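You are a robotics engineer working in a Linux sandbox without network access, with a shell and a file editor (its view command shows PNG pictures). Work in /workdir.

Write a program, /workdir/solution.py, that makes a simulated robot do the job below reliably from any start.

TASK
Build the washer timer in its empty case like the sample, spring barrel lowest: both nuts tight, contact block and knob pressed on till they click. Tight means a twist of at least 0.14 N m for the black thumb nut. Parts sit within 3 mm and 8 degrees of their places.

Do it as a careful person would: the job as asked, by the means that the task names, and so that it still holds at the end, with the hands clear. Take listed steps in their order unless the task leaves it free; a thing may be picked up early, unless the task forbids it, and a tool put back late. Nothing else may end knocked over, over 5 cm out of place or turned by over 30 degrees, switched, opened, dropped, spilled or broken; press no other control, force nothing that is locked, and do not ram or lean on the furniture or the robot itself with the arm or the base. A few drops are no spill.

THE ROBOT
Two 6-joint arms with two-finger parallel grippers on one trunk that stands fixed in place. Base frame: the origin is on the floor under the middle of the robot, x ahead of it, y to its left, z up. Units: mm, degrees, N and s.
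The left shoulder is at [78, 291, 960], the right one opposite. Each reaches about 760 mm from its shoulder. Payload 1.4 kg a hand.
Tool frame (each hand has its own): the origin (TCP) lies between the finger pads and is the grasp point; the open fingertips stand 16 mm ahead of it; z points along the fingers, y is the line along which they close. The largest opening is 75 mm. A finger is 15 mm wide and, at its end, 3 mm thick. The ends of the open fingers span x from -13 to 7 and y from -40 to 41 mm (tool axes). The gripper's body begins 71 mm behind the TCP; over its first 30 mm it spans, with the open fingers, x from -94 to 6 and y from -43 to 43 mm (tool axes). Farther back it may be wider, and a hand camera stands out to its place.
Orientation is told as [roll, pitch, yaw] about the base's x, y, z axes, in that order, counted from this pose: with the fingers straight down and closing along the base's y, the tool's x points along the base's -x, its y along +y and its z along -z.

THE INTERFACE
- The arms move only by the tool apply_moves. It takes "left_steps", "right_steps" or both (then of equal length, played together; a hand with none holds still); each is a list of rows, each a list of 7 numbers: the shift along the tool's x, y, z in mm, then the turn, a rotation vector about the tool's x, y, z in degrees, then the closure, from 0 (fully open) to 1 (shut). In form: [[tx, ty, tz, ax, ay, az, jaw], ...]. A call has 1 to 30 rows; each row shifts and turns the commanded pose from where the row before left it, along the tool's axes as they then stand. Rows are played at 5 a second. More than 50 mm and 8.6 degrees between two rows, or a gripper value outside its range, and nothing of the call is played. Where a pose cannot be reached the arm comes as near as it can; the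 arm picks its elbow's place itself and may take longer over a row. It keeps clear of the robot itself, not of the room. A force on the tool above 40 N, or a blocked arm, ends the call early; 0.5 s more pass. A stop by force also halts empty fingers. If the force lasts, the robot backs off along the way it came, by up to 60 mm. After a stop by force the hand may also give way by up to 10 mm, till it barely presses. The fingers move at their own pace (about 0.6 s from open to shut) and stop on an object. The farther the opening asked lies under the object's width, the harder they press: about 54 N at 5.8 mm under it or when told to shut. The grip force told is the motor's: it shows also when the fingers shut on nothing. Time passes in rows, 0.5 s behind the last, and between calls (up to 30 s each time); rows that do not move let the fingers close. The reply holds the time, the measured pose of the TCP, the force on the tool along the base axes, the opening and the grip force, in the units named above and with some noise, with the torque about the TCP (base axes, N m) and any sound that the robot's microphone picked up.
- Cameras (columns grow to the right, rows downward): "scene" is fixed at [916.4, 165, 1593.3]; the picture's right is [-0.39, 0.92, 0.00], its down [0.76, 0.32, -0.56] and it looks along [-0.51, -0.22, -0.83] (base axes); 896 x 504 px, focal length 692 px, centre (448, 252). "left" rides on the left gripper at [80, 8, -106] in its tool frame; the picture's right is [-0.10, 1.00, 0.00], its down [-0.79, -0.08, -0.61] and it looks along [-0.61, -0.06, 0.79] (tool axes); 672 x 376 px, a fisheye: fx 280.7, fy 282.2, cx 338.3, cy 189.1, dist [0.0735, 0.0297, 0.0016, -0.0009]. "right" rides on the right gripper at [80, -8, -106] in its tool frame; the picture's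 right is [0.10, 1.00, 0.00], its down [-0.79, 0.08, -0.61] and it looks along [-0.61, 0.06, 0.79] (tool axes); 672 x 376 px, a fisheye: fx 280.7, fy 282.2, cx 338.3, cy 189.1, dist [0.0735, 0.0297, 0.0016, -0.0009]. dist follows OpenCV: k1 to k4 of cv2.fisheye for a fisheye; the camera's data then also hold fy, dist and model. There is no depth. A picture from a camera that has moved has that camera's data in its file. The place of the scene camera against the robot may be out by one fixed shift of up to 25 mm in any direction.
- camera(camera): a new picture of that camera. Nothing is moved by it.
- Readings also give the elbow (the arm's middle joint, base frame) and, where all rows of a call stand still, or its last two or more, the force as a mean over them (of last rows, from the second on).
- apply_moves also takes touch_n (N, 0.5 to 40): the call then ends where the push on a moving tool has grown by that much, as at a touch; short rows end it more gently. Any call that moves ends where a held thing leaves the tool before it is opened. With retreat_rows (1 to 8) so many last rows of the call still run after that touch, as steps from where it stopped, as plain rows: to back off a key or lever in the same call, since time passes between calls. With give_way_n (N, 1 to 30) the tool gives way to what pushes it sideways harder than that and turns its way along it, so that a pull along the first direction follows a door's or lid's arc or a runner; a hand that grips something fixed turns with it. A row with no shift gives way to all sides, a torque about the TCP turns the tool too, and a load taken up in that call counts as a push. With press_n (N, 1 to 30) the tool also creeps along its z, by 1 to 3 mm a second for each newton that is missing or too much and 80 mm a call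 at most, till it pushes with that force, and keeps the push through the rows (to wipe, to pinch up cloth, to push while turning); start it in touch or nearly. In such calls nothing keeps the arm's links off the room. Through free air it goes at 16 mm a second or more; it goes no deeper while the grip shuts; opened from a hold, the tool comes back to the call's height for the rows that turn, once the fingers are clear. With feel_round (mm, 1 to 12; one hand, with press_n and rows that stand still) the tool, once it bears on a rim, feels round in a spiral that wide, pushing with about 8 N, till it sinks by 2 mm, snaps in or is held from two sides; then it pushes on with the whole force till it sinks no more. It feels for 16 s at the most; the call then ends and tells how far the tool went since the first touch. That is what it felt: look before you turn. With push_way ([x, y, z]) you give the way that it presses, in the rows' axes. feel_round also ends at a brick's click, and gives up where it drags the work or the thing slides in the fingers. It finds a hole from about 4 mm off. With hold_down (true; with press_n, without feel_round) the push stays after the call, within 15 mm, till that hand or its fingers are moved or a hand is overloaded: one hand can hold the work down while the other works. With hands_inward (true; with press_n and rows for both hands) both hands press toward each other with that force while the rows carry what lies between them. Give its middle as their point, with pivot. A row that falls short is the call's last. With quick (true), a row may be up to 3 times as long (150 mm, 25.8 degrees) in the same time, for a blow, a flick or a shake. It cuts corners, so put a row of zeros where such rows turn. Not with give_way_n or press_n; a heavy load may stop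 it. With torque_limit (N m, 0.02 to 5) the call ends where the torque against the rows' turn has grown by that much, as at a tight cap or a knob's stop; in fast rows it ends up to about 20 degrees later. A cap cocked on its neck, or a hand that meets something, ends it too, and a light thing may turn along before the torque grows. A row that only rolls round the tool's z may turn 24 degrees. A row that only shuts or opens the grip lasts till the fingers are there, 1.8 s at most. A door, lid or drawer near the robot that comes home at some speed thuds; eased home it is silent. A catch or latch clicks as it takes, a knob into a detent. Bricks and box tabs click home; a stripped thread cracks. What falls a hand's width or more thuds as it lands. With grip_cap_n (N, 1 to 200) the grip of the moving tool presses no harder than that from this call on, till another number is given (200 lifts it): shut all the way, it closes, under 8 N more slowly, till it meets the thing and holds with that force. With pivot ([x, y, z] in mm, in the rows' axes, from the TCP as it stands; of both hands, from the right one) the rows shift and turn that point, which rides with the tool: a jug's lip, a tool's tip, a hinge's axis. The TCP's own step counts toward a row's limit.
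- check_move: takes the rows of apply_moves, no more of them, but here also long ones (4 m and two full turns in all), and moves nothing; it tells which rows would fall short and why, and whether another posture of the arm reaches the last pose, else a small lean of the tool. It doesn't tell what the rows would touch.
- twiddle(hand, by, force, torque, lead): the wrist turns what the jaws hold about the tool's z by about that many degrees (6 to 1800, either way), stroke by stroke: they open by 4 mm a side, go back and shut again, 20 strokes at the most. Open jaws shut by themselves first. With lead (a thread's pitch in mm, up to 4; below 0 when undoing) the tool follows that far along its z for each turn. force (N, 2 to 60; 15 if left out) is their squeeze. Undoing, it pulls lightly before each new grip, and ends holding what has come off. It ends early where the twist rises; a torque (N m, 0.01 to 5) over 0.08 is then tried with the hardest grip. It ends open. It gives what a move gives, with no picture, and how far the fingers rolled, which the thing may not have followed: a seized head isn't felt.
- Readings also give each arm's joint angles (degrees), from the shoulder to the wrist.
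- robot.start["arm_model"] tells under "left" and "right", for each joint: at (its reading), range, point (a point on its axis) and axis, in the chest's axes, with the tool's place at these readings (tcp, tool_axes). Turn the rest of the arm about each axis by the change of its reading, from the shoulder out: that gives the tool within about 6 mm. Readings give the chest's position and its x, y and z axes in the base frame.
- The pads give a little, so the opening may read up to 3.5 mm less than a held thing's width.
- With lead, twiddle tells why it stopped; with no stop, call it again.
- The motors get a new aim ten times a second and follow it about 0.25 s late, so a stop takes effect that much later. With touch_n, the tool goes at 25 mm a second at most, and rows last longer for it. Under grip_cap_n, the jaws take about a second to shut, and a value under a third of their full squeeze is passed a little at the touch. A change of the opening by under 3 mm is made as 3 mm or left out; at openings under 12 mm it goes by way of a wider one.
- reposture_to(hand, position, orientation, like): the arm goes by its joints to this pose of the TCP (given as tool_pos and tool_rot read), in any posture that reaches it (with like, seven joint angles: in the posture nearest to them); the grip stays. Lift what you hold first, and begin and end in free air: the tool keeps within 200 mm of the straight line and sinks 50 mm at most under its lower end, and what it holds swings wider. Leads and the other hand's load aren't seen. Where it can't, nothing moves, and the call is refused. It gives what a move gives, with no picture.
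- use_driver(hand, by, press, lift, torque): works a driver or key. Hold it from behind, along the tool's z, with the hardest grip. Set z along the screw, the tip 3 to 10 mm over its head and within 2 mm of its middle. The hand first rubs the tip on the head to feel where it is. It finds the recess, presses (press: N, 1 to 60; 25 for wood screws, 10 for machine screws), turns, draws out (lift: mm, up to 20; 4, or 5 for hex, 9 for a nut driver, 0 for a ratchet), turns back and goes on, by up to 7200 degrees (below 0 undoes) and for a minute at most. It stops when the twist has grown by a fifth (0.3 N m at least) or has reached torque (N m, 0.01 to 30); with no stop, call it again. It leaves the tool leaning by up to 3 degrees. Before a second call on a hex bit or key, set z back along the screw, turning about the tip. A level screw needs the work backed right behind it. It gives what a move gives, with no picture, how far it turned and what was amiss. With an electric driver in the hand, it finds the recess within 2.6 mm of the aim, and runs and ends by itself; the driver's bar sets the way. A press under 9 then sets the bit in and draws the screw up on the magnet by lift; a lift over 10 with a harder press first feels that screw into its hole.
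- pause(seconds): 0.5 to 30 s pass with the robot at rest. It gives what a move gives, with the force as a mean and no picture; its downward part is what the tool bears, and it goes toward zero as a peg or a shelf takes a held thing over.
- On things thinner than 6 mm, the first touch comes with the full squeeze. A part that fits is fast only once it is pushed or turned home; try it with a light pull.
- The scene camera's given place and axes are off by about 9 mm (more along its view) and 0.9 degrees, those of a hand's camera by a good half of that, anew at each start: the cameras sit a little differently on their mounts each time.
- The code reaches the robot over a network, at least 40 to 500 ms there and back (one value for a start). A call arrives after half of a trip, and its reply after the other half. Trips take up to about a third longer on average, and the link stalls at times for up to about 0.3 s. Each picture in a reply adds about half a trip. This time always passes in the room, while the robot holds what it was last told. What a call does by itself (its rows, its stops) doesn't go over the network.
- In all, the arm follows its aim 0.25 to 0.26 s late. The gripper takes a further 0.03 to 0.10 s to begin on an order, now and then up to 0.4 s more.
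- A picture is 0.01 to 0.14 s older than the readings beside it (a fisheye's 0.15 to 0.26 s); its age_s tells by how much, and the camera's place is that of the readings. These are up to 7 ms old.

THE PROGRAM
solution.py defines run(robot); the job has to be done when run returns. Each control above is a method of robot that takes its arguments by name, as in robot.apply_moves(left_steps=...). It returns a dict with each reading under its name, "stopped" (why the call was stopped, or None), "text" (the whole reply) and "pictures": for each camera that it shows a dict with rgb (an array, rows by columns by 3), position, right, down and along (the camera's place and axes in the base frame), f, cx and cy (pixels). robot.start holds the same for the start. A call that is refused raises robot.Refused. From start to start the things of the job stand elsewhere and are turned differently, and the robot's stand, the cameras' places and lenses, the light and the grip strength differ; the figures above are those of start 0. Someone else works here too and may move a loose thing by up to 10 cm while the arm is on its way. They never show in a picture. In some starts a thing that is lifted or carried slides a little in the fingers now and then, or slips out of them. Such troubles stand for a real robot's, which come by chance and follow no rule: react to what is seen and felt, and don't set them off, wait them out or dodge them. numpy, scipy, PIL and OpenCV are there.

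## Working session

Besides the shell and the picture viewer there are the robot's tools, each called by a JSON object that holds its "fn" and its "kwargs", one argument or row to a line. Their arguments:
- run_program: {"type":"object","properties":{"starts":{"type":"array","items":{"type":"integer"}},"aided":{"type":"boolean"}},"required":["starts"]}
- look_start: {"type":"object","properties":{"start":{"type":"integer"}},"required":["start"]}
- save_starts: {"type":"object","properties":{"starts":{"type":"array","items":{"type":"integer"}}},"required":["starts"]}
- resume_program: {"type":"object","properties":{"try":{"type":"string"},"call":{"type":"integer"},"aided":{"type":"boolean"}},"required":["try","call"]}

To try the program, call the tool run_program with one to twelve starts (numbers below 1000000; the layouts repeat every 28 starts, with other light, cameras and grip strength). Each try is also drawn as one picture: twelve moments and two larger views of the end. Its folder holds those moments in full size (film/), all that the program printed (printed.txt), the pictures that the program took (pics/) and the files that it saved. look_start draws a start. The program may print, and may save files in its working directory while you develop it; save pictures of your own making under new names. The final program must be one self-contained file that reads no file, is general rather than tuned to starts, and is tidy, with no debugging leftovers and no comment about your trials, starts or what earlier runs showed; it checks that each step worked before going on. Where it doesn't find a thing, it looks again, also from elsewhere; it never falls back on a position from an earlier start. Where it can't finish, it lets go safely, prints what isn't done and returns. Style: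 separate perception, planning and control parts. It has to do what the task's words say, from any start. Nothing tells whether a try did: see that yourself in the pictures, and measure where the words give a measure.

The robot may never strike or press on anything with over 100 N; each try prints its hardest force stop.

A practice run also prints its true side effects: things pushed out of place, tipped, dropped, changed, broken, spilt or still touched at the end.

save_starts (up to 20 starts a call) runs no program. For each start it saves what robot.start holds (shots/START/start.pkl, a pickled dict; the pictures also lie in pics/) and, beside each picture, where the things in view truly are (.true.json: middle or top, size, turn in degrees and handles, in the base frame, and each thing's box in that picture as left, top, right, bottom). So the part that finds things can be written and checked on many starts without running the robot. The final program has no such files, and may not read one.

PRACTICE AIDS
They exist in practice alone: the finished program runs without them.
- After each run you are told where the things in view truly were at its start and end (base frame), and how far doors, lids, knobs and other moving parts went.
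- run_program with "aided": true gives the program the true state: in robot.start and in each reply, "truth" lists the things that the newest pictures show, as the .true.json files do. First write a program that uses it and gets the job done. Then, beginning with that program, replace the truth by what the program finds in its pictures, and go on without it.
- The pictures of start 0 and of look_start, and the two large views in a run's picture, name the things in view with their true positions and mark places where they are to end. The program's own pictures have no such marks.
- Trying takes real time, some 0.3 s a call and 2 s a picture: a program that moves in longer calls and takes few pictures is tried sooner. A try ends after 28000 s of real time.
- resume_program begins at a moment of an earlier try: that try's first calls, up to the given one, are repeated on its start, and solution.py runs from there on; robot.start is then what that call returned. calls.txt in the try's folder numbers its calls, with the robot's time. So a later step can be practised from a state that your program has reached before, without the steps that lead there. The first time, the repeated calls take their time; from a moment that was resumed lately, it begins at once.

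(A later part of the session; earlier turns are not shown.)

```bash
cd /workdir; ls; wc -l src/*.py tests/dbg.py; cat build.sh; cat src/10_geometry.py src/15_things.py
```

```text
bak
build.sh
dev
pics
runs
shots
solution.py
src
start0
tests
v
  217 src/10_geometry.py
  206 src/15_things.py
  240 src/20_tracking.py
  240 src/25_finding.py
  149 src/30_kinematics.py
  197 src/35_planning.py
  209 src/50_arm.py
  309 src/60_hand.py
  137 src/70_job.py
   56 tests/dbg.py
 1960 total
#!/bin/bash
# ./build.sh final | ./build.sh dev ["ONLY list"] [resume state path]
cd /workdir
if [ "$1" = final ]; then cat src/[0-9]*.py | grep -v '#DBG$' > solution.py
else cat src/[0-9]*.py tests/dbg.py > solution.py; echo "ONLY=[$2]; RESUME='$3'" >> solution.py; fi
python3 -c "import ast;ast.parse(open('solution.py').read())"; wc -l solution.py
"""Builds the washer timer in its empty case.

Lengths are in mm, angles in degrees. Poses are 4x4 matrices in the case frame: its origin lies on
the mat under the middle of the empty case, x points away from the contact block's side, y from the
sample to the empty case, z up.
"""
from dataclasses import dataclass, field

import cv2
import numpy as np
from scipy.spatial.transform import Rotation


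# ======================================================================================
# Geometry
# ======================================================================================

UP = np.array([0.0, 0.0, 1.0])


def turn(vector):
    """Rotation matrices of rotation vectors."""
    vector = np.asarray(vector, float)
    flat = Rotation.from_rotvec(np.radians(vector.reshape(-1, 3))).as_matrix()
    return flat.reshape(vector.shape[:-1] + (3, 3))


def rotvec(axes):
    """Rotation vectors of rotation matrices."""
    flat = Rotation.from_matrix(axes.reshape(-1, 3, 3)).as_rotvec(degrees=True)
    return flat.reshape(axes.shape[:-1])


def frame(axes=np.eye(3), origin=(0, 0, 0)):
    origin = np.asarray(origin, float)
    pose = np.zeros(np.broadcast_shapes(axes.shape[:-2], origin.shape[:-1]) + (4, 4))
    pose[..., :3, :3] = axes
    pose[..., :3, 3] = origin
    pose[..., 3, 3] = 1
    return pose


def inverse(pose):
    back = np.swapaxes(pose[..., :3, :3], -1, -2)
    return frame(back, -(back @ pose[..., :3, 3:])[..., 0])


def moved(pose, points):
    points = np.asarray(points, float)
    if pose.ndim == 2:
        return points @ pose[:3, :3].T + pose[:3, 3]
    return points @ np.swapaxes(pose[..., :3, :3], -1, -2) + pose[..., None, :3, 3]


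def nudge(step):
    """The pose of a shift and a rotation vector."""
    step = np.asarray(step, float)
    return frame(turn(step[..., 3:]), step[..., :3])


def step_of(pose):
    """The shift and the rotation vector of a pose."""
    return np.concatenate([pose[..., :3, 3], rotvec(pose[..., :3, :3])], -1)


def shifted(pose, shift):
    return frame(pose[..., :3, :3], pose[..., :3, 3] + shift)


def raised(pose, height):
    return shifted(pose, UP * height)


def about_z(angle):
    return turn(np.asarray(angle, float)[..., None] * UP)


def upright(origin, yaw=0.0):
    return frame(about_z(yaw), origin)


def yaw_of(pose):
    return np.degrees(np.arctan2(pose[..., 1, 0], pose[..., 0, 0]))


def lean_of(pose):
    return np.degrees(np.arccos(np.clip(pose[..., 2, 2], -1, 1)))


def wrapped(angle):
    return (angle + 180) % 360 - 180


def length(vectors):
    return np.linalg.norm(vectors, axis=-1)


def unit(vectors):
    return vectors / np.maximum(length(vectors), 1e-9)[..., None]


def between(start, end, share):
    """Poses on the straight way from start to end."""
    share = np.asarray(share, float)[..., None]
    axes = turn(share * rotvec(end[:3, :3] @ start[:3, :3].T)) @ start[:3, :3]
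    return frame(axes, start[:3, 3] + share * (end[:3, 3] - start[:3, 3]))


FINGERS_DOWN = np.diag([-1.0, 1.0, -1.0])


def tool_axes(tilt, heading):
    """Fingers that close level and lean by tilt towards the heading; the camera is behind them."""
    return about_z(heading) @ turn(np.asarray(tilt, float)[..., None] * (0, -1, 0)) @ FINGERS_DOWN


class Solid:
    """A rigid thing made of boxes (x0, x1, y0, y1, z0, z1, stuff) and of cylinders along z
    (x, y, radius, z0, z1, stuff)."""

    def __init__(self, boxes=(), cylinders=(), spacing=3.0):
        self.boxes = np.array([b[:6] for b in boxes], float).reshape(-1, 3, 2)
        self.cylinders = np.array([c[:5] for c in cylinders], float).reshape(-1, 5)
        self.stuff = np.array([STUFFS.index(p[-1]) for p in (*boxes, *cylinders)])
        self._lay_edges(spacing)
        self.middle = (self.points.min(0) + self.points.max(0)) / 2
        self.radius = length(self.points - self.middle).max() + 1

    def _lay_edges(self, spacing):
        def spread(count):
            count = max(2, int(count))
            return (np.arange(count) + 0.5) / count

        points, tangents, flanks = [], [], []
        for box in self.boxes:
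            for axis in range(3):
                span = box[axis, 1] - box[axis, 0]
                along = box[axis, 0] + span * spread(span / spacing / (1 if span < 200 else 3))
                first, second = (a for a in range(3) if a != axis)
                for a in box[first]:
                    for b in box[second]:
                        edge = np.zeros((len(along), 3))
                        edge[:, axis], edge[:, first], edge[:, second] = along, a, b
                        points.append(edge)
                        tangents.append(np.tile(np.eye(3)[axis], (len(along), 1)))
        for x, y, radius, low, high in self.cylinders:
            angle = 2 * np.pi * spread(max(12, 2 * np.pi * radius / spacing))
            cos, sin = np.cos(angle), np.sin(angle)
            for z in (low, high):
                points.append(np.c_[x + radius * cos, y + radius * sin, z + 0 * cos])
                tangents.append(np.c_[-sin, cos, 0 * cos])
            for share in spread(1.5 * (high - low) / spacing):
                flanks += [(x, y, radius, low + share * (high - low), side) for side in (-1, 1)]
        self.points, self.tangents = np.vstack(points), np.vstack(tangents)
        self.flanks = np.array(flanks).reshape(-1, 5)

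    def hulls(self):
        """The corner points of each box and cylinder."""
        ring = np.exp(1j * np.linspace(0, 2 * np.pi, 16, endpoint=False))
        hulls = [np.stack(np.meshgrid(*box), -1).reshape(-1, 3) for box in self.boxes]
        for x, y, radius, *ends in self.cylinders:
            hulls.append(np.array([(x + p.real, y + p.imag, z) for p in radius * ring for z in ends]))
        return hulls

    def edges(self, eye):
        """Points and tangents of all edges, with the cylinders' outlines as seen from the eye."""
        x, y, radius, z, side = self.flanks.T
        away = np.hypot(eye[0] - x, eye[1] - y)
        angle = np.arctan2(eye[1] - y, eye[0] - x) + side * np.arccos(np.minimum(radius / away, 1))
        outline = np.c_[x + radius * np.cos(angle), y + radius * np.sin(angle), z]
        return np.vstack([self.points, outline]), np.vstack([self.tangents, np.tile(UP, (len(x), 1))])

    def cast(self, eye, rays):
        """For each ray: the range of its first hit, the stuff there and the axis of the face."""
        reach = np.full(len(rays), np.inf)
        stuff = np.zeros(len(rays), int)
        face = np.full(len(rays), 2)
        slope = 1 / np.where(np.abs(rays) < 1e-9, 1e-9, rays)
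        for box, kind in zip(self.boxes, self.stuff):
            a, b = (box[:, 0] - eye) * slope, (box[:, 1] - eye) * slope
            enter = np.minimum(a, b)
            near = enter.max(1)
            hit = (near < np.maximum(a, b).min(1)) & (near > 0) & (near < reach)
            reach[hit], stuff[hit], face[hit] = near[hit], kind, enter[hit].argmax(1)
        flat = np.maximum(rays[:, 0] ** 2 + rays[:, 1] ** 2, 1e-12)
        for (x, y, radius, low, high), kind in zip(self.cylinders, self.stuff[len(self.boxes):]):
            off = eye[:2] - (x, y)
            mid = -(rays[:, :2] @ off) / flat
            square = mid * mid - (off @ off - radius * radius) / flat
            k = np.flatnonzero(square > 0)
            half = np.sqrt(square[k])
            a, b = (low - eye[2]) * slope[k, 2], (high - eye[2]) * slope[k, 2]
            cap = np.minimum(a, b)
            near = np.maximum(mid[k] - half, cap)
            hit = (near < np.minimum(mid[k] + half, np.maximum(a, b))) & (near > 0) & (near < reach[k])
            k = k[hit]
            reach[k], stuff[k], face[k] = near[hit], kind, np.where(near[hit] == cap[hit], 2, 0)
        return reach, stuff, face


def cast(bodies, eye, rays):
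    """For each ray: the range of its first hit on (solid, pose) pairs, the stuff there, and if it faces up."""
    reach = np.full(len(rays), np.inf)
    stuff = np.zeros(len(rays), int)
    top = np.ones(len(rays), bool)
    for solid, pose in bodies:
        to_middle = moved(pose, solid.middle) - eye
        k = np.flatnonzero(to_middle @ to_middle - (rays @ to_middle) ** 2 < solid.radius ** 2)
        if len(k):
            found = solid.cast(moved(inverse(pose), eye), rays[k] @ pose[:3, :3])
            nearer = found[0] < reach[k]
            k = k[nearer]
            reach[k], stuff[k], face = (column[nearer] for column in found)
            top[k] = np.abs(pose[2, face]) > 0.7
    return reach, stuff, top


# ======================================================================================
# What the things and the hand look like
# ======================================================================================

COLOURS = {
    "unknown": (np.nan,) * 3, "steel": (np.nan,) * 3, "wood": (.68, .52, .35), "tray": (.30, .30, .31),
    "mat": (.40, .50, .40), "white": (.85, .85, .83), "yellow": (.80, .62, .12), "blue": (.20, .32, .62),
    "brass": (.85, .62, .18), "red": (.70, .22, .20), "black": (.17, .17, .17), "cream": (.80, .78, .68),
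    "brown": (.58, .36, .27), "grey": (.58, .58, .58), "clear": (.60, .63, .62), "bore": (.04, .04, .04),
}
STUFFS = list(COLOURS)
PALETTE = np.array(list(COLOURS.values()))

FLOOR = 15.0
POST_TOP = 52.7
PLATE_TOP = 56.7
STUD_TOP = 66.0
SHAFT_TOP = 67.7
POSTS = ((0.0, -60.0), (0.0, 60.0))
SHAFT = (0.0, 22.0)
POCKET = (-35.0, 22.0)
PINS = {"white": (8.07, -36.5, 16.5), "yellow": (-5.47, -17.5, 21.5), "blue": (15.3, -3.0, 26.5)}
PIN_LENGTH = 16.0


def walls(x, y, half_x, half_y, thick, low, high):
    return [(x - half_x, x - half_x + thick, y - half_y, y + half_y, low, high, "tray"),
            (x + half_x - thick, x + half_x, y - half_y, y + half_y, low, high, "tray"),
            (x - half_x, x + half_x, y - half_y, y - half_y + thick, low, high, "tray"),
            (x - half_x, x + half_x, y + half_y - thick, y + half_y, low, high, "tray")]


def housing(x, y):
    boxes = [(x - 55.5, x + 55.5, y - 79.1, y + 79.1, 0, 12, "wood"),
             (x - 47.85, x + 47.85, y - 68.9, y + 68.9, 12, FLOOR, "tray")]
    return boxes + walls(x, y, 47.85, 68.9, 2.6, 12, 19.6)


def case_solid():
    cylinders = [(*SHAFT, 3, FLOOR, SHAFT_TOP, "steel")]
    cylinders += [(x, y, 3.1, 12, 12.8, "steel") for x in (-50, 50) for y in (-74, 74)]
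    for x, y in POSTS:
        cylinders += [(x, y, 5, FLOOR, POST_TOP, "tray"), (x, y, 2, POST_TOP, STUD_TOP, "steel")]
    for x, y, seat in PINS.values():
        cylinders += [(x, y, 3.9, FLOOR, seat, "tray"), (x, y, 1.2, seat, seat + PIN_LENGTH, "steel")]
    return Solid(housing(0, 0) + walls(*POCKET, 9, 17, 2.7, FLOOR, 20.8), cylinders)


HERE = np.eye(4)
CASE = case_solid()
SAMPLE_AT = (8.0, -197.6)
MAT_EDGES = np.array([(-166.7, 75.5), (-295.2, 289.7)])
TABLE = -3.0
BENCH = Solid([(*MAT_EDGES.ravel(), TABLE, 0, "mat")] + housing(*SAMPLE_AT))
SIGN = Solid([(54, 64, -238, -158, 64, 95, "unknown"), (56, 66, -202, -194, 0, 95, "unknown")])
PLATE_AT = (-106.1, -194.7, 10.0)
TRESTLE = Solid([(-24, 24, y - 3.5, y + 3.5, -10, 0, "wood") for y in (-40, 40)])


def ground_at(points):
    """The height of the mat or the table under points."""
    inside = (points[..., :2] > MAT_EDGES[:, 0]) & (points[..., :2] < MAT_EDGES[:, 1])
    return np.where(inside.all(-1), 0, TABLE)


# The rim of a finger's pad (x, z), from its tip backwards, and the finger's thickness along z.
PAD_RIM = np.array([(4.2, 15.6), (3.1, 15.2), (-0.1, 15), (-2.9, 14.4), (-7, 11), (-9.25, 9.5), (-12.3, 5.3),
                    (-16.1, 1.1), (-19.45, -2.9), (-22.8, -7), (-26.6, -10.6), (-30.5, -14.2)])
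FINGER_BACK = 6.5
FINGER_THICKNESS = np.array([(13.6, 3.2), (9.8, 3.84), (5.3, 4.6), (0.6, 5.3), (-3, 6.1), (-6.8, 6.8),
                             (-10.8, 7.4), (-17.8, 9.9), (-24, 12.6), (-30.4, 14.9), (-35.2, 17.5),
                             (-53, 24.6)])
FINGERTIP = np.array([4.5, 0, 15.7])    # the lowest point of a leaning finger
FULL_OPENING = 75.0


def finger_lines(opening, side):
    """The far rim of a finger's pad and the near outer edge of the finger, in the tool frame."""
    rim = np.c_[PAD_RIM[:, 0], np.full(len(PAD_RIM), side * opening / 2), PAD_RIM[:, 1]]
    z, thickness = FINGER_THICKNESS.T
    return rim, np.c_[np.full(len(z), FINGER_BACK), side * (opening / 2 + thickness), z]


def shut_hand():
    """Points over the fingers and, with some room to spare, over the gripper, its camera and the wrist.

    A fourth column tells to which side a point moves as the fingers open.
    """
    points = []
    for z in (15.7, 14.4, *np.arange(12, -30, -3), *np.arange(-32, -72, -6)):
        front = np.interp(-z, [*-PAD_RIM[:, 1], 72], [*PAD_RIM[:, 0], -85])
        back = FINGER_BACK if z < 14 else FINGERTIP[0] + FINGERTIP[2] - z
        thickness = np.interp(-z, -FINGER_THICKNESS[:, 0], FINGER_THICKNESS[:, 1])
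        for x in np.linspace(front, back, int(min(2 + (back - front) / 4, 9))):
            points += [(x, side * out, z, side) for side in (-1, 1) for out in (0, thickness)]
    points += [(x, y, -68, 0) for x in np.linspace(-98, 10, 9) for y in np.linspace(-48, 48, 7)]
    ball = unit(np.array([(x, y, z) for x in (0, 1, 2) for y in (-2, -1, 0, 1, 2) for z in (-2, -1, 1, 2)]))
    for centre, radius in (((80, 0, -106), 24), ((20, 0, -130), 35), ((-44, 0, -190), 55)):
        points += [(*point, 0) for point in centre + radius * ball]
    return np.array(points)


SHUT_HAND = shut_hand()


def hand_points(opening):
    return SHUT_HAND[:, :3] + np.asarray(opening)[..., None, None] * SHUT_HAND[:, 3:] * (0, 0.5, 0)


# ======================================================================================
# The parts and the ways to hold them
# ======================================================================================

@dataclass(eq=False)
class Part:
    """A part of the timer. Its frame lies in the middle of its underside as it is built in."""
    name: str
    solid: Solid
    seat: np.ndarray        # its pose when built in
    entry: float            # how far over its seat it meets its pin, stud, shaft or pocket
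    grips: np.ndarray       # tool poses in its frame
    widths: np.ndarray      # between the fingers, for each grip
    kind: str = "round"     # or "block" or "plate"
    fastening: str = ""     # "click" or "thread"
    ledge: bool = False     # the fingertips are set down beside what they grip
    teeth: float = 0.0      # their depth
    pose: np.ndarray = None
    done: bool = False

    def __post_init__(self):
        self.widths = np.broadcast_to(self.widths, len(self.grips))
        self.corners = np.vstack(self.solid.hulls())
        self.round = self.kind == "round"


def stack(bore, *discs):
    """A round solid from the radius of its bore and (radius, top, stuff) of its discs, the lowest first."""
    lows = [0] + [top for _, top, _ in discs]
    cylinders = [(0, 0, radius, low, top, stuff) for (radius, top, stuff), low in zip(discs, lows)]
    if bore:
        cylinders.append((0, 0, bore, lows[-1] - 0.1, lows[-1] + 0.02, "bore"))
    return Solid(cylinders=cylinders, spacing=1.5)


TILTS = np.arange(-10.0, 46, 5)
ALL_ROUND = upright(np.zeros(3), np.arange(0.0, 360, 10))
LYING = frame(turn((0, 90, 0)), (-15, 0, 6))        # the contact block with its strips up
LEANING = frame(turn((0, 12, 0)), (0, 0, 1.3))      # the same, about to tip onto its foot


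def pinches(tip, tilts=TILTS):
    """Tool poses whose pads shut on the z axis with the fingertips at that height."""
    axes = tool_axes(tilts, 0.0)
    return frame(axes, np.c_[0.11 * tilts - 4.4, 0 * tilts, tip + 0 * tilts] - axes @ FINGERTIP)


def round_part(name, solid, place, peg_top, width, tip, **more):
    return Part(name, solid, upright(place), peg_top - place[2], pinches(tip), width, **more)


def gear(colour, radius):
    solid = stack(1.65, (radius, 4, colour), (6.37, 14, colour))
    return round_part(f"{colour} gear", solid, PINS[colour], PINS[colour][2] + PIN_LENGTH, 13, 5.5, teeth=2.2)


def contact_block():
    boxes = [(-6, 6, -14, 14, 0, 30, "brown")]
    for y in (-8.5, 0, 8.5):
        boxes += [(-6.3, -5.9, y - 2.3, y + 2.3, 10, 30.3, "brass"), (-6.3, 6, y - 2.3, y + 2.3, 29.9, 30.3, "brass")]
    axes = np.concatenate([tool_axes(np.arange(-135.0, 136, 5), heading) for heading in (0.0, 180.0)])
    by_sides = frame(axes, (-1.5, 0, 20) - axes @ (0.5, 0, 9.5))
    by_ends = np.concatenate([inverse(LYING) @ upright((0, 0, 0), heading) @ pinches(3) for heading in (-90, 90)])
    widths = [28] * len(by_sides) + [30.3] * len(by_ends)
    return Part("contact block", Solid(boxes, spacing=1.5), upright((*POCKET, FLOOR)), 5.8,
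                np.concatenate([by_sides, by_ends]), widths, "block", "click")


def top_plate():
    holes = [(x, y, radius, 3.9, 4.02, "bore") for (x, y), radius in zip((*POSTS, SHAFT), (3.05, 3.05, 3.5))]
    solid = Solid([(-20, 20, -71, 71, 0, 4, "clear")], holes, spacing=1.5)
    grips = [upright((0, y, 0), heading + skew) @ pinches(-2.5) for heading in (-90, 90)
             for y, skew in ((-20, 0), (0, 0), (20, 0), (60, 0), (60, -15), (60, 15))]
    return Part("top plate", solid, upright((0, 0, POST_TOP)), SHAFT_TOP - POST_TOP, np.concatenate(grips), 40,
                "plate", ledge=True)


def timer_parts():
    """All parts in the order of building."""
    barrel = stack(3.5, (18.6, 12, "grey"), (7.2, 17, "grey"))
    brass = stack(3.7, (23, 4, "brass"), (7.4, 10, "brass"))
    nut = stack(3.3, (10, 12, "black"))
    knob = stack(0, (15.6, 16.5, "cream"), (13.6, 18.6, "cream"))
    return [round_part("spring barrel", barrel, (*SHAFT, FLOOR), SHAFT_TOP, 14.5, 12.2, ledge=True),
            gear("white", 13.95), gear("yellow", 16.95), gear("blue", 18.95),
            round_part("brass gear", brass, (*SHAFT, 32), SHAFT_TOP, 15, 4.2, ledge=True, teeth=2.2),
            round_part("switch cam", stack(3.5, (11.5, 8, "red")), (*SHAFT, 42), SHAFT_TOP, 25, 1.5, teeth=4),
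            contact_block(), top_plate(),
            *(round_part("thumb nut", nut, (*post, PLATE_TOP), STUD_TOP, 20, 3, fastening="thread") for post in POSTS),
            round_part("knob", knob, (*SHAFT, PLATE_TOP + 1), SHAFT_TOP, 32, 8, fastening="click")]


SAMPLE_PARTS = [(part.solid, shifted(part.seat, (*SAMPLE_AT, 0))) for part in timer_parts()]
FURNITURE = [(SIGN, HERE), (TRESTLE, upright(PLATE_AT)), *SAMPLE_PARTS]
HOUSINGS = [(CASE, HERE), (BENCH, HERE)]
```

```bash
cd /workdir; cat src/50_arm.py src/60_hand.py
```

```text
# ======================================================================================
# Control: one arm with its gripper and camera
# ======================================================================================

class Trouble(Exception):
    """A step did not go as planned."""


def read_pose(reply, side):
    axes = Rotation.from_euler("xyz", reply[f"{side}_tool_rot"], degrees=True).as_matrix()
    return frame(axes @ FINGERS_DOWN, reply[f"{side}_tool_pos"])


class Arm:
    """Moves an arm through the friction of its joints.

    A joint trails its aim by a lag that depends on the way it runs. The aims are set that much ahead,
    and the lags are learnt from where the joints come to rest.
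    """
    LAG = np.array([0.7, 1.4, 0.95, 0.9, 0.9, 0.85])
    FLEX = np.array([0.08, 0.07, 0.04, 0.15, 0.08, 0.13])     # reading ahead of the link, per degree of lag
    PLAY = np.array([0.17, 0, 0, 0, 0.08, 0])                 # the same, by backlash
    STIFFNESS = np.array([1400.0, 1400, 1400, 175, 175, 175])  # N mm per degree of lag

    def __init__(self, robot, side):
        start = robot.start
        self.robot, self.side = robot, side
        self.chain = Chain(start["arm_model"][side], np.round(start["chest position"], -1))
        self.model = None
        self.told_mount = inverse(read_pose(start, side)) @ Picture(start["pictures"][side]).told
        self.mount = self.told_mount
        self.lag = np.array([-self.LAG, self.LAG])
        self.closure = 0.0
        self.aim = None
        self._read(start)

    # -- readings

    def _set_joints(self, read):
        lag = np.zeros(6) if self.aim is None else self.aim - read
        self.read_joints = read
        self.joints = read - self.FLEX * lag - self.PLAY * np.tanh(lag / 0.12)

    def _read(self, reply):
        self._set_joints(self.chain.solve(read_pose(reply, self.side)))
        self.reply, self.opening = reply, reply[f"{self.side}_width"]

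    @property
    def tool(self):
        return self.model.tool(self.joints)

    def miss(self, goal, point=FINGERTIP):
        """From a point of the tool to where it would be at the goal."""
        return moved(goal, point) - moved(self.tool, point)

    # -- commands

    def _rows(self, aims):
        poses = self.chain.pose(np.vstack([self.aim, aims]))
        return step_of(inverse(poses[:-1]) @ poses[1:])

    def _cut(self, aims, longest):
        """The aims with more put in between wherever a row would be too long."""
        for _ in range(4):
            rows = self._rows(aims)
            cuts = 1 + (np.maximum(length(rows[:, :3]) / 48, length(rows[:, 3:]) / 8.3) / longest).astype(int)
            aims = np.vstack([np.linspace(a, b, n + 1)[1:] for a, b, n in zip([self.aim, *aims], aims, cuts)])
        return aims

    def send(self, steps, aim, **options):
        """Plays steps of the commanded pose, which end at the aim (None if that is not known)."""
        rows = [[*map(float, step), self.closure] for step in steps]
        reply = self.robot.apply_moves(**{f"{self.side}_steps": rows}, **options)
        self.aim = None if reply["stopped"] else aim
        self._read(reply)
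        return not reply["stopped"]

    def play(self, aims, **options):
        """Commands a list of joint aims; tells whether all were played."""
        aims = self._cut(np.array(aims), 3 if options.get("quick") else 1)
        batches = (aims[k:k + 30] for k in range(0, len(aims), 30))
        return all(self.send(self._rows(batch), batch[-1], **options) for batch in batches)

    def take_command(self):
        """Sets the aim to where the arm stands, if it is not known."""
        if self.aim is None:
            aim = self.joints + self.lag.mean(0)
            pose = self.chain.pose(aim)
            angles = Rotation.from_matrix(pose[:3, :3] @ FINGERS_DOWN).as_euler("xyz", degrees=True)
            reply = self.robot.reposture_to(hand=self.side, position=pose[:3, 3].tolist(),
                                            orientation=angles.tolist(), like=np.insert(aim, 2, 0).tolist())
            self.aim = aim
            self._read(reply)

    def aims_for(self, path):
        """The aims that run the joints along a path, and the way in which each joint runs last."""
        self.take_command()
        aims, before, way = [], self.joints, np.zeros(6)
        lag = np.clip(self.aim - self.joints, *self.lag)
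        for joints in path:
            running = np.abs(joints - before) > 0.03
            way = np.where(running, np.sign(joints - before), way)
            lag = np.where(running, np.where(way > 0, self.lag[1], self.lag[0]), lag)
            if not aims and np.abs(before + lag - self.aim).max() > 0.3:
                aims.append(before + lag)
            aims.append(joints + lag)
            before = np.where(running, joints, before)
        return np.array(aims), way

    def follow(self, path, free=True, **options):
        """Runs the joints along a path; free says that nothing should be in the way."""
        start, path = self.joints, np.clip(path, *(self.chain.limits + (2.5, -2.5)).T)
        aims, way = self.aims_for(path)
        done = self.play([*aims, aims[-1]], **options)
        if free:
            short = path[-1] - self.joints
            if not done or np.abs(short).max() > 3:
                self.aim = None
                raise Trouble(f"the {self.side} arm did not get where it was sent")
            lesson = np.clip(short, -0.6, 0.6) * (way * (path[-1] - start) > 0.6)
            self.lag += lesson * np.where([way < 0, way > 0], 0.4, 0.1)
        return done

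    def line(self, goal, pace):
        """Joints along the straight way to a tool pose, slowing down towards its end."""
        step = step_of(inverse(self.tool) @ goal)
        count = int(np.ceil(max(length(step[:3]), 4 * length(step[3:])) / pace)) + 1
        share = 1 - np.linspace(1, 0, count + 1)[1:] ** 1.4
        return self.model.joints_for(between(self.tool, goal, share))

    def glide(self, goal, pace=12.0, **options):
        return self.follow(self.line(goal, pace), **options)

    def swing(self, joints, rise=None):
        """Goes to a posture through free air; rise tells for tool poses how much higher they have to be."""
        count = int(np.ceil(np.abs(joints - self.joints).max() / 5.5)) + 2
        share = (1 - np.cos(np.linspace(0, np.pi, count + 1)[1:, None])) / 2
        path = self.joints + share * (joints - self.joints)
        if rise is not None:
            apart = np.abs(np.arange(count) - np.arange(count)[:, None])
            for _ in range(2):
                tools = self.model.tool(path)
                lever = length((tools[:, :3, 3] - self.model.shoulder_at)[:, :2])
                path[:, SHOULDER] -= np.degrees((rise(tools) - 15 * np.maximum(apart - 1, 0)).max(1) / lever)
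        self.follow(np.vstack([path, joints]))

    def rates(self, point):
        """How a point of the tool moves per degree of each joint, one row a joint."""
        poses = self.model.tool(self.joints + np.vstack([np.zeros(6), 0.01 * np.eye(6)]))
        places = moved(poses, [point])[:, 0]
        return (places[1:] - places[0]) / 0.01

    def dip(self, point, target, depth, may_roll=False):
        """Brings a point of the tool to a target close by and then straight down.

        The base joint is too coarse for this, so the wrist makes the sideways step.
        """
        rates, miss = self.rates(point), target - moved(self.tool, point)
        axes = self.chain.walk(self.joints)[1] @ self.model.stand[:3, :3].T
        across = axes[SHOULDER]
        used = [1, 2, 3]
        if may_roll and abs(rates[5] @ across) > max(0.35, abs(miss @ across) / 5):
            used.append(5)
        elif abs(miss @ across) > 0.5:
            used.append(4)
        steps = np.zeros((2, 6))
        steps[:, used] = [(*miss, 0), (0, 0, -1, 0)] @ np.linalg.pinv(np.c_[rates, axes @ across][used])
        over, down = steps[0], steps[1] * (1, 1, 1, 1, 0, 0)
        path = [over * (share, share, share, share, 1, 1) for share in (0.3, 0.7)]
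        path += [over + down * step for step in np.linspace(0, depth, 2 + int(depth / 2.5))]
        self.follow(self.joints + path, free=False)

    def load(self, point, force):
        """The lags with which the joints press a point of the tool with a force."""
        return np.degrees(self.rates(point) @ force) / self.STIFFNESS * (1 + self.FLEX)

    def choose_opening(self, opening):
        """Sets the opening that the fingers take during the next move."""
        self.closure = float(np.clip(1 - opening / FULL_OPENING, 0, 1))

    def set_opening(self, opening, **options):
        self.choose_opening(opening)
        self.send(np.zeros((1, 6)), self.aim, **options)

    # -- the camera

    def snap(self):
        """A picture of the hand's camera."""
        picture = Picture(self.robot.camera(camera=self.side)["pictures"][self.side])
        self._set_joints(self.chain.solve(picture.told @ inverse(self.told_mount)))
        picture.joints, picture.opening = self.joints, self.opening
        return picture

    def pose_picture(self, picture):
        picture.pose = self.model.tool(picture.joints) @ self.mount
        picture.hidden[:] = 0
        picture.hide_hand(self.mount, picture.opening)

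    def camera_doubt(self, joints):
        to_camera = adjoint(inverse(self.mount))
        return to_camera @ self.model.doubt_at(joints) @ to_camera.T

    def learn(self, picture, fit):
        to_camera = adjoint(inverse(self.mount))
        self.model.learn(picture.joints, fit.pose @ inverse(self.mount), to_camera.T @ fit.information @ to_camera)
        picture.pose = self.model.tool(picture.joints) @ self.mount



# ======================================================================================
# Control: what a hand can do with the parts
# ======================================================================================

class Lost(Trouble):
    """A part is not where it was thought to be."""


class Moved(Trouble):
    """A part was found somewhere else."""


def squared(held, solid):
    """How a part lies in the hand once the pads have shut on it."""
    across = held[:3, np.abs(held[1, :3]).argmax()]
    axes = Rotation.align_vectors((0, np.sign(across[1]), 0), across)[0].as_matrix()
    held = frame(axes, FINGERTIP - axes @ FINGERTIP) @ held
    return shifted(held, (0, -moved(held, solid.middle)[1], 0))


class Hand:
    """An arm that looks at the parts, takes them and builds them in."""
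    PARKED = np.array([-55.0, -5, 95, 70, 90, 0])
    PECKS = np.array([(0, 0), (0, 0), (1.3, 0), (-1.3, 0), (0, 0), (0, 1.3), (0, -1.3), (2.4, 0), (-2.4, 0), (0, 0),
                      (1.6, 1.6), (-1.6, -1.6), (1.6, -1.6), (-1.6, 1.6)])

    def __init__(self, robot, side, world):
        self.arm, self.world = Arm(robot, side), world
        self.calibrated = False
        self.part = None
        self.held = None        # the part in the tool frame
        self.width = 0.0        # of the part, between the fingers

    # -- getting about

    def outline(self):
        """Points over the hand and what it holds, in the tool frame."""
        points = hand_points(max(self.arm.opening, FULL_OPENING * (1 - self.arm.closure)))
        return points if self.part is None else np.vstack([points, moved(self.held, self.part.solid.points[::3])])

    def rise_needed(self):
        """A function that tells for tool poses how much higher the hand has to be to move sideways."""
        relief, points = Relief(self.world.bodies(self.part)), self.outline()
        return lambda tools: relief.rise(moved(tools, points))

    def rise(self, least=0.0):
        height = max(self.rise_needed()(self.arm.tool), least)
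        if height > 3:
            self.arm.glide(raised(self.arm.tool, height), pace=20)

    def travel(self, goal, least=0.0):
        """Goes to a clear place over a goal, at least so much higher."""
        self.rise()
        rise = self.rise_needed()
        self.arm.swing(self.arm.model.joints_for(raised(goal, max(rise(goal), least))), rise)

    def park(self):
        """Gets out of the other arm's way."""
        if np.abs(self.arm.joints - self.PARKED).max() > 5:
            if self.arm.model is None:
                self.arm.swing(self.PARKED)
            else:
                self.rise()
                self.arm.swing(self.PARKED, self.rise_needed())

    # -- looking

    def locate(self, picture, wide=False):
        """Learns where the hand is from a picture that shows the case; returns the fit if it does."""
        arm, others = self.arm, self.world.loose_bodies()
        arm.pose_picture(picture)
        doubt = arm.camera_doubt(picture.joints)
        fit = Fit(picture.pose) if wide else fit_camera(picture, doubt, others, (8, 5, 3, 2, 1.5))
        if wide or fit.count > 200 and fit.support < 0.4:
            fit = search_camera(picture, doubt * (1 if wide else 4), others)
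        step = step_of(inverse(picture.pose) @ fit.pose)
        surprise = step @ np.linalg.solve(doubt + np.linalg.inv(fit.information + 1e-6 * np.eye(6)), step)
        before = arm.miss(HERE)  #DBG
        if fit.support < 0.4 or fit.count < 80 or surprise > 60:
            note(f"     cam rejected {fit.support:.2f}/{fit.count} s{surprise:.0f}")  #DBG
            return None
        arm.learn(picture, fit)
        note(f"     cam {fit.support:.2f}/{fit.count} s{surprise:.0f}", before - arm.miss(HERE))  #DBG
        return fit

    def look(self):
        """Takes a picture and learns from it where the hand is."""
        picture = self.arm.snap()
        if self.part is not None:
            self.part.pose = self.arm.tool @ self.held
        self.locate(picture)
        return picture

    def go_to_view(self, target, distance, elevation, swing=0.0):
        view = plan_view(self.arm.model, self.arm.mount, Relief(self.world.bodies()), target, distance, elevation, swing)
        self.travel(view)

    def calibrate(self):
        """Learns the errors of the arm and of its camera's mount from three views of the case."""
        arm, pictures, fits = self.arm, [], []
        arm.choose_opening(FULL_OPENING)
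        for view in ((300, 50, 0), (260, 44, -35), (230, 36, 35)):
            self.go_to_view(np.array([0, -20, FLOOR]), *view)
            pictures.append(arm.snap())
            fits.append(self.locate(pictures[-1], wide=True))
        mount = fit_mount(pictures, arm.told_mount)
        note("mount", step_of(inverse(arm.told_mount) @ mount.pose), mount.support)  #DBG
        if not any(fits) or mount.support < 0.25:
            raise Trouble(f"the {arm.side} camera does not show the case and the fingers")
        arm.mount, arm.model = mount.pose, ArmModel(arm.chain, arm.model.stand)
        for picture, fit in zip(pictures, fits):
            if fit is not None:
                arm.learn(picture, fit)
        self.calibrated = True

    def sight(self, picture, part, expected):
        """The pose of a part that should lie about where it is expected."""
        others, middle = self.world.bodies(part), moved(expected, part.solid.middle)
        close, all_round = ([0], [0]) if part.round else (np.r_[-12:13:3], np.r_[0:360:6])
        for yaws, reach in ((close, 20), (all_round, 120)):
            score, pose = sight_part(picture, part, turned(expected, yaws), around(middle, reach), others)[0]
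            note(f"   sight {score:.2f}", pose[:3, 3] - expected[:3, 3])  #DBG
            if score > 1.4 * LEAST_SCORE:
                step = step_of(inverse(expected) @ pose)
                if length(step[:3]) < 12 and length(step[3:]) < 10:
                    return pose
                part.pose = self.world.settled(part, pose)
                raise Moved(f"the {part.name} lies elsewhere")
        self.world.false_leads.append((part.name, middle))
        raise Lost(f"the {part.name} is not where it was seen")

    def measure(self, picture, part, pose, doubt, reaches=(5, 3, 2, 1.5)):
        """A better pose of a part, and its doubt."""
        fit = fit_thing(picture, part.solid, pose, doubt, self.world.bodies(part), reaches, part.teeth)
        note(f"   fit {fit.support:.2f}/{fit.count}", step_of(inverse(pose) @ fit.pose))  #DBG
        if fit.support < 0.1:
            return pose, doubt
        return fit.pose, np.linalg.inv(np.linalg.inv(doubt) + fit.information / 3)

    def look_again(self, part, pose, doubt):
        """Measures a part once more after a short move."""
        picture = self.arm.snap()
        seen = inverse(self.arm.tool) @ pose
        self.locate(picture)
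        return self.measure(picture, part, self.arm.tool @ seen, doubt + spread(0.5, (0.1, 0.1, 0.1 * (not part.round))))

    def look_at_held(self):
        """Learns where the hand is and how the part lies in it."""
        self.check_hold()
        picture, part = self.look(), self.part
        to_part = adjoint(inverse(self.held)) @ adjoint(frame(origin=FINGERTIP))
        fits = [fit_thing(picture, part.solid, self.arm.tool @ self.held, to_part @ doubt @ to_part.T,
                          self.world.bodies(part), reaches, part.teeth)
                for doubt, reaches in ((spread((0.5, 0.3, 0.3), (0.3, 0.5, 0.3)), (3, 2, 1.5)),
                                       (spread((4, 0.3, 4), (0.3, 4, 0.3)), (12, 8, 5, 3, 2, 1.5)))]
        for fit in fits: note(f"   held {fit.support:.2f}/{fit.count}", step_of(inverse(self.arm.tool @ self.held) @ fit.pose))  #DBG
        fit = fits[bool(fits[1].support > 1.25 * fits[0].support + 0.05)]
        if fit.support > 0.1:
            self.held = inverse(self.arm.tool) @ fit.pose

    # -- taking and putting down

    def check_hold(self):
        if not -5.5 < self.arm.opening - self.width < 3:
            raise Lost(f"the {self.part.name} is not between the fingers")

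    def take(self, part, transfer):
        arm, start = self.arm, transfer.start
        opening = transfer.width + FINGER_ROOM
        grip = inverse(start) @ above_ground(start @ transfer.grip, hand_points(opening))
        arm.choose_opening(opening)
        self.travel(start @ grip, least=50)
        picture = self.look()
        pose = self.sight(picture, part, start)
        ground = ground_at(moved(pose, part.corners))
        askew = pose[2, 3] < 9 and ground.min() < ground.max()
        sink = np.sqrt(arm.tool[2, :3] @ arm.model.doubt_at(arm.joints)[:3, :3] @ arm.tool[2, :3])
        to_part = np.kron(np.eye(2), pose[:3, :3].T)
        lean = 7 if askew else 0.5
        doubt = to_part @ spread((4, 4, sink + 1.5 * askew), (lean, lean, 0.01 if part.round else 3)) @ to_part.T
        pose, doubt = self.measure(picture, part, pose, doubt, (6, 4, 3, 2, 1.5))
        for _ in range(4):
            top = moved(pose, part.corners)[:, 2].max()
            hover = np.clip(top + 3 - moved(pose @ grip, FINGERTIP)[2], 9, 22)
            arm.glide(raised(pose @ grip, hover), pace=15)
            pose, doubt = self.look_again(part, pose, doubt)
            arm.dip(FINGERTIP, moved(pose @ grip, FINGERTIP) + 4 * UP, 6 if part.ledge else 4)
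            pose, doubt = self.look_again(part, pose, doubt)
            ahead, aside, down = arm.miss(pose @ grip) @ upright((0, 0, 0), yaw_of(arm.tool))[:3, :3]
            note(f"  at grip: ahead {ahead:.1f} aside {aside:.1f} down {down:.1f}")  #DBG
            if abs(ahead) < 2.5 and abs(aside) < 4 and -1.8 < down < 2.5:
                break
            arm.glide(raised(arm.tool, hover + 8), pace=15)
        else:
            raise Trouble(f"the fingers do not get round the {part.name}")
        self.held = squared(inverse(arm.tool) @ pose, part.solid)
        self.part, self.width = part, transfer.width
        arm.set_opening(0, grip_cap_n=200)
        note("  shut", arm.opening, arm.reply[arm.side + "_grasp_force"])  #DBG
        self.check_hold()
        self.rise(least=25)

    def let_go(self, pose):
        """Opens the fingers, leaves the part at a pose, and rises."""
        self.arm.set_opening(self.width + 9)
        self.part.pose, self.part = pose, None
        self.rise(least=45)

    def height_over(self, pose):
        return (self.arm.tool @ self.held)[2, 3] - pose[2, 3]

    def lower_to(self, pose):
        """Brings the held part down until it rests at a pose."""
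        goal = above_ground(pose @ inverse(self.held), hand_points(self.width))
        if self.height_over(pose) > 14:
            self.arm.glide(raised(goal, 8), free=False)
        self.arm.glide(raised(goal, -2), pace=5, free=False)
        self.check_hold()
        note("  lowered", step_of(inverse(pose) @ self.arm.tool @ self.held))  #DBG

    def put_down(self, pose):
        self.travel(pose @ inverse(self.held), least=35)
        self.look_at_held()
        self.lower_to(pose)
        self.let_go(self.world.settled(self.part, self.arm.tool @ self.held))

    # -- building in

    def thread_on(self, seat):
        """Gets the held part onto its pin, stud or shaft, or into its pocket, by light dips."""
        arm, part = self.arm, self.part
        self.travel(raised(seat, part.entry) @ inverse(self.held), least=25)
        self.look_at_held()
        for offset in self.PECKS:
            arm.glide(raised(seat, part.entry + 4.5) @ inverse(self.held), pace=9)
            self.look_at_held()
            note("  hover", step_of(inverse(raised(seat, part.entry)) @ arm.tool @ self.held))  #DBG
            arm.dip(self.held[:3, 3], moved(seat, (*offset, part.entry + 1)), 8, may_roll=part.round)
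            self.check_hold()
            note("  peck", step_of(inverse(raised(seat, part.entry)) @ arm.tool @ self.held))  #DBG
            if self.height_over(seat) < part.entry - 2.5:
                return
            arm.glide(raised(arm.tool, 14), pace=9)
        raise Trouble(f"the {part.name} does not go on")

    def press(self, seat):
        """Pushes the held part down harder and harder until it clicks."""
        arm, point = self.arm, self.held[:3, 3]
        per_newton, rest = arm.load(point, -UP), arm.aim
        for force in np.arange(4.0, 33, 4):
            done = arm.play(rest + np.outer([force - 2, force, force], per_newton))
            note(f"  press {force}", step_of(inverse(seat) @ arm.tool @ self.held), arm.reply[arm.side + "_force"], *extra(arm.reply))  #DBG
            clicked = "click" in arm.reply["text"].lower()
            if clicked or not done:
                break
        if done:
            arm.play(rest + np.outer(np.linspace(force, 0, 6)[1:], per_newton))
        note(f"  eased", step_of(inverse(seat) @ arm.tool @ self.held), arm.reply[arm.side + "_force"], *extra(arm.reply))  #DBG
        return clicked

    def build_in(self, seat):
        part = self.part
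        self.thread_on(seat)
        if part.fastening == "click":
            if not self.press(seat):
                raise Trouble(f"the {part.name} does not click")
        elif not part.fastening:
            self.lower_to(seat)
        self.let_go(raised(seat, 4.6 * (part.fastening == "thread")))

    def height_of(self, part):
        """How far a part is seen to stand over its seat; None if it is not seen there."""
        picture, others = self.look(), self.world.bodies(part)
        fit = fit_thing(picture, part.solid, part.pose, spread((0.4, 0.4, 3), (1, 1, 0.3)), others, (8, 5, 3, 2, 1.5), part.teeth)
        score, pose = sight_part(picture, part, fit.pose[None], around(moved(fit.pose, part.solid.middle), 4), others, 1)[0]
        note(f"  check {fit.support:.2f}/{fit.count} score {score:.2f}", step_of(inverse(part.seat) @ fit.pose))  #DBG
        return fit.pose[2, 3] - part.seat[2, 3] if fit.support > 0.1 else None

    def screw_down(self, nut, strokes):
        arm, width = self.arm, nut.widths[0]
        axis = inverse(strokes.grip)[:3, 3]

        def tools(headings, height=0.0):
            return raised(turned(nut.seat, headings) @ strokes.grip, height)

        def arc(first, last, height):
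            headings = np.linspace(first, last, int(abs(last - first) / 14) + 2)
            return arm.model.joints_for(tools(headings, height))

        arm.choose_opening(width + FINGER_ROOM)
        self.travel(tools(strokes.last))
        for heading in (strokes.last, (strokes.first + strokes.last) / 2):
            arm.swing(arm.model.joints_for(tools(heading, 25)))
            self.look()
        span = strokes.first - strokes.last
        arm.follow(arc(strokes.first - span / 2, strokes.first, 18))
        self.look()
        for count in range(int(8.5 * 360 / span)):
            arm.dip(axis, nut.seat[:3, 3] + 6 * UP, 6, may_roll=True)
            m0 = moved(arm.tool, axis) - nut.seat[:3, 3]  #DBG
            arm.set_opening(0, grip_cap_n=30)
            w = arm.opening  #DBG
            arm.follow(arc(strokes.first, strokes.last, 0)[1:], free=False, quick=True)
            note(f"  stroke {count} {span * (count + 1) / 360:.1f}", m0, w, moved(arm.tool, axis) - nut.seat[:3, 3], "lag", None if arm.aim is None else arm.aim - arm.read_joints, "M", arm.reply[arm.side + "_wrist_torque"], *extra(arm.reply))  #DBG
            arm.set_opening(width + FINGER_ROOM)
            arm.follow(np.vstack([arc(strokes.last, strokes.last, 9)[:1], arc(strokes.last, strokes.first, 18)]), quick=True)
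        self.rise(least=30)
```

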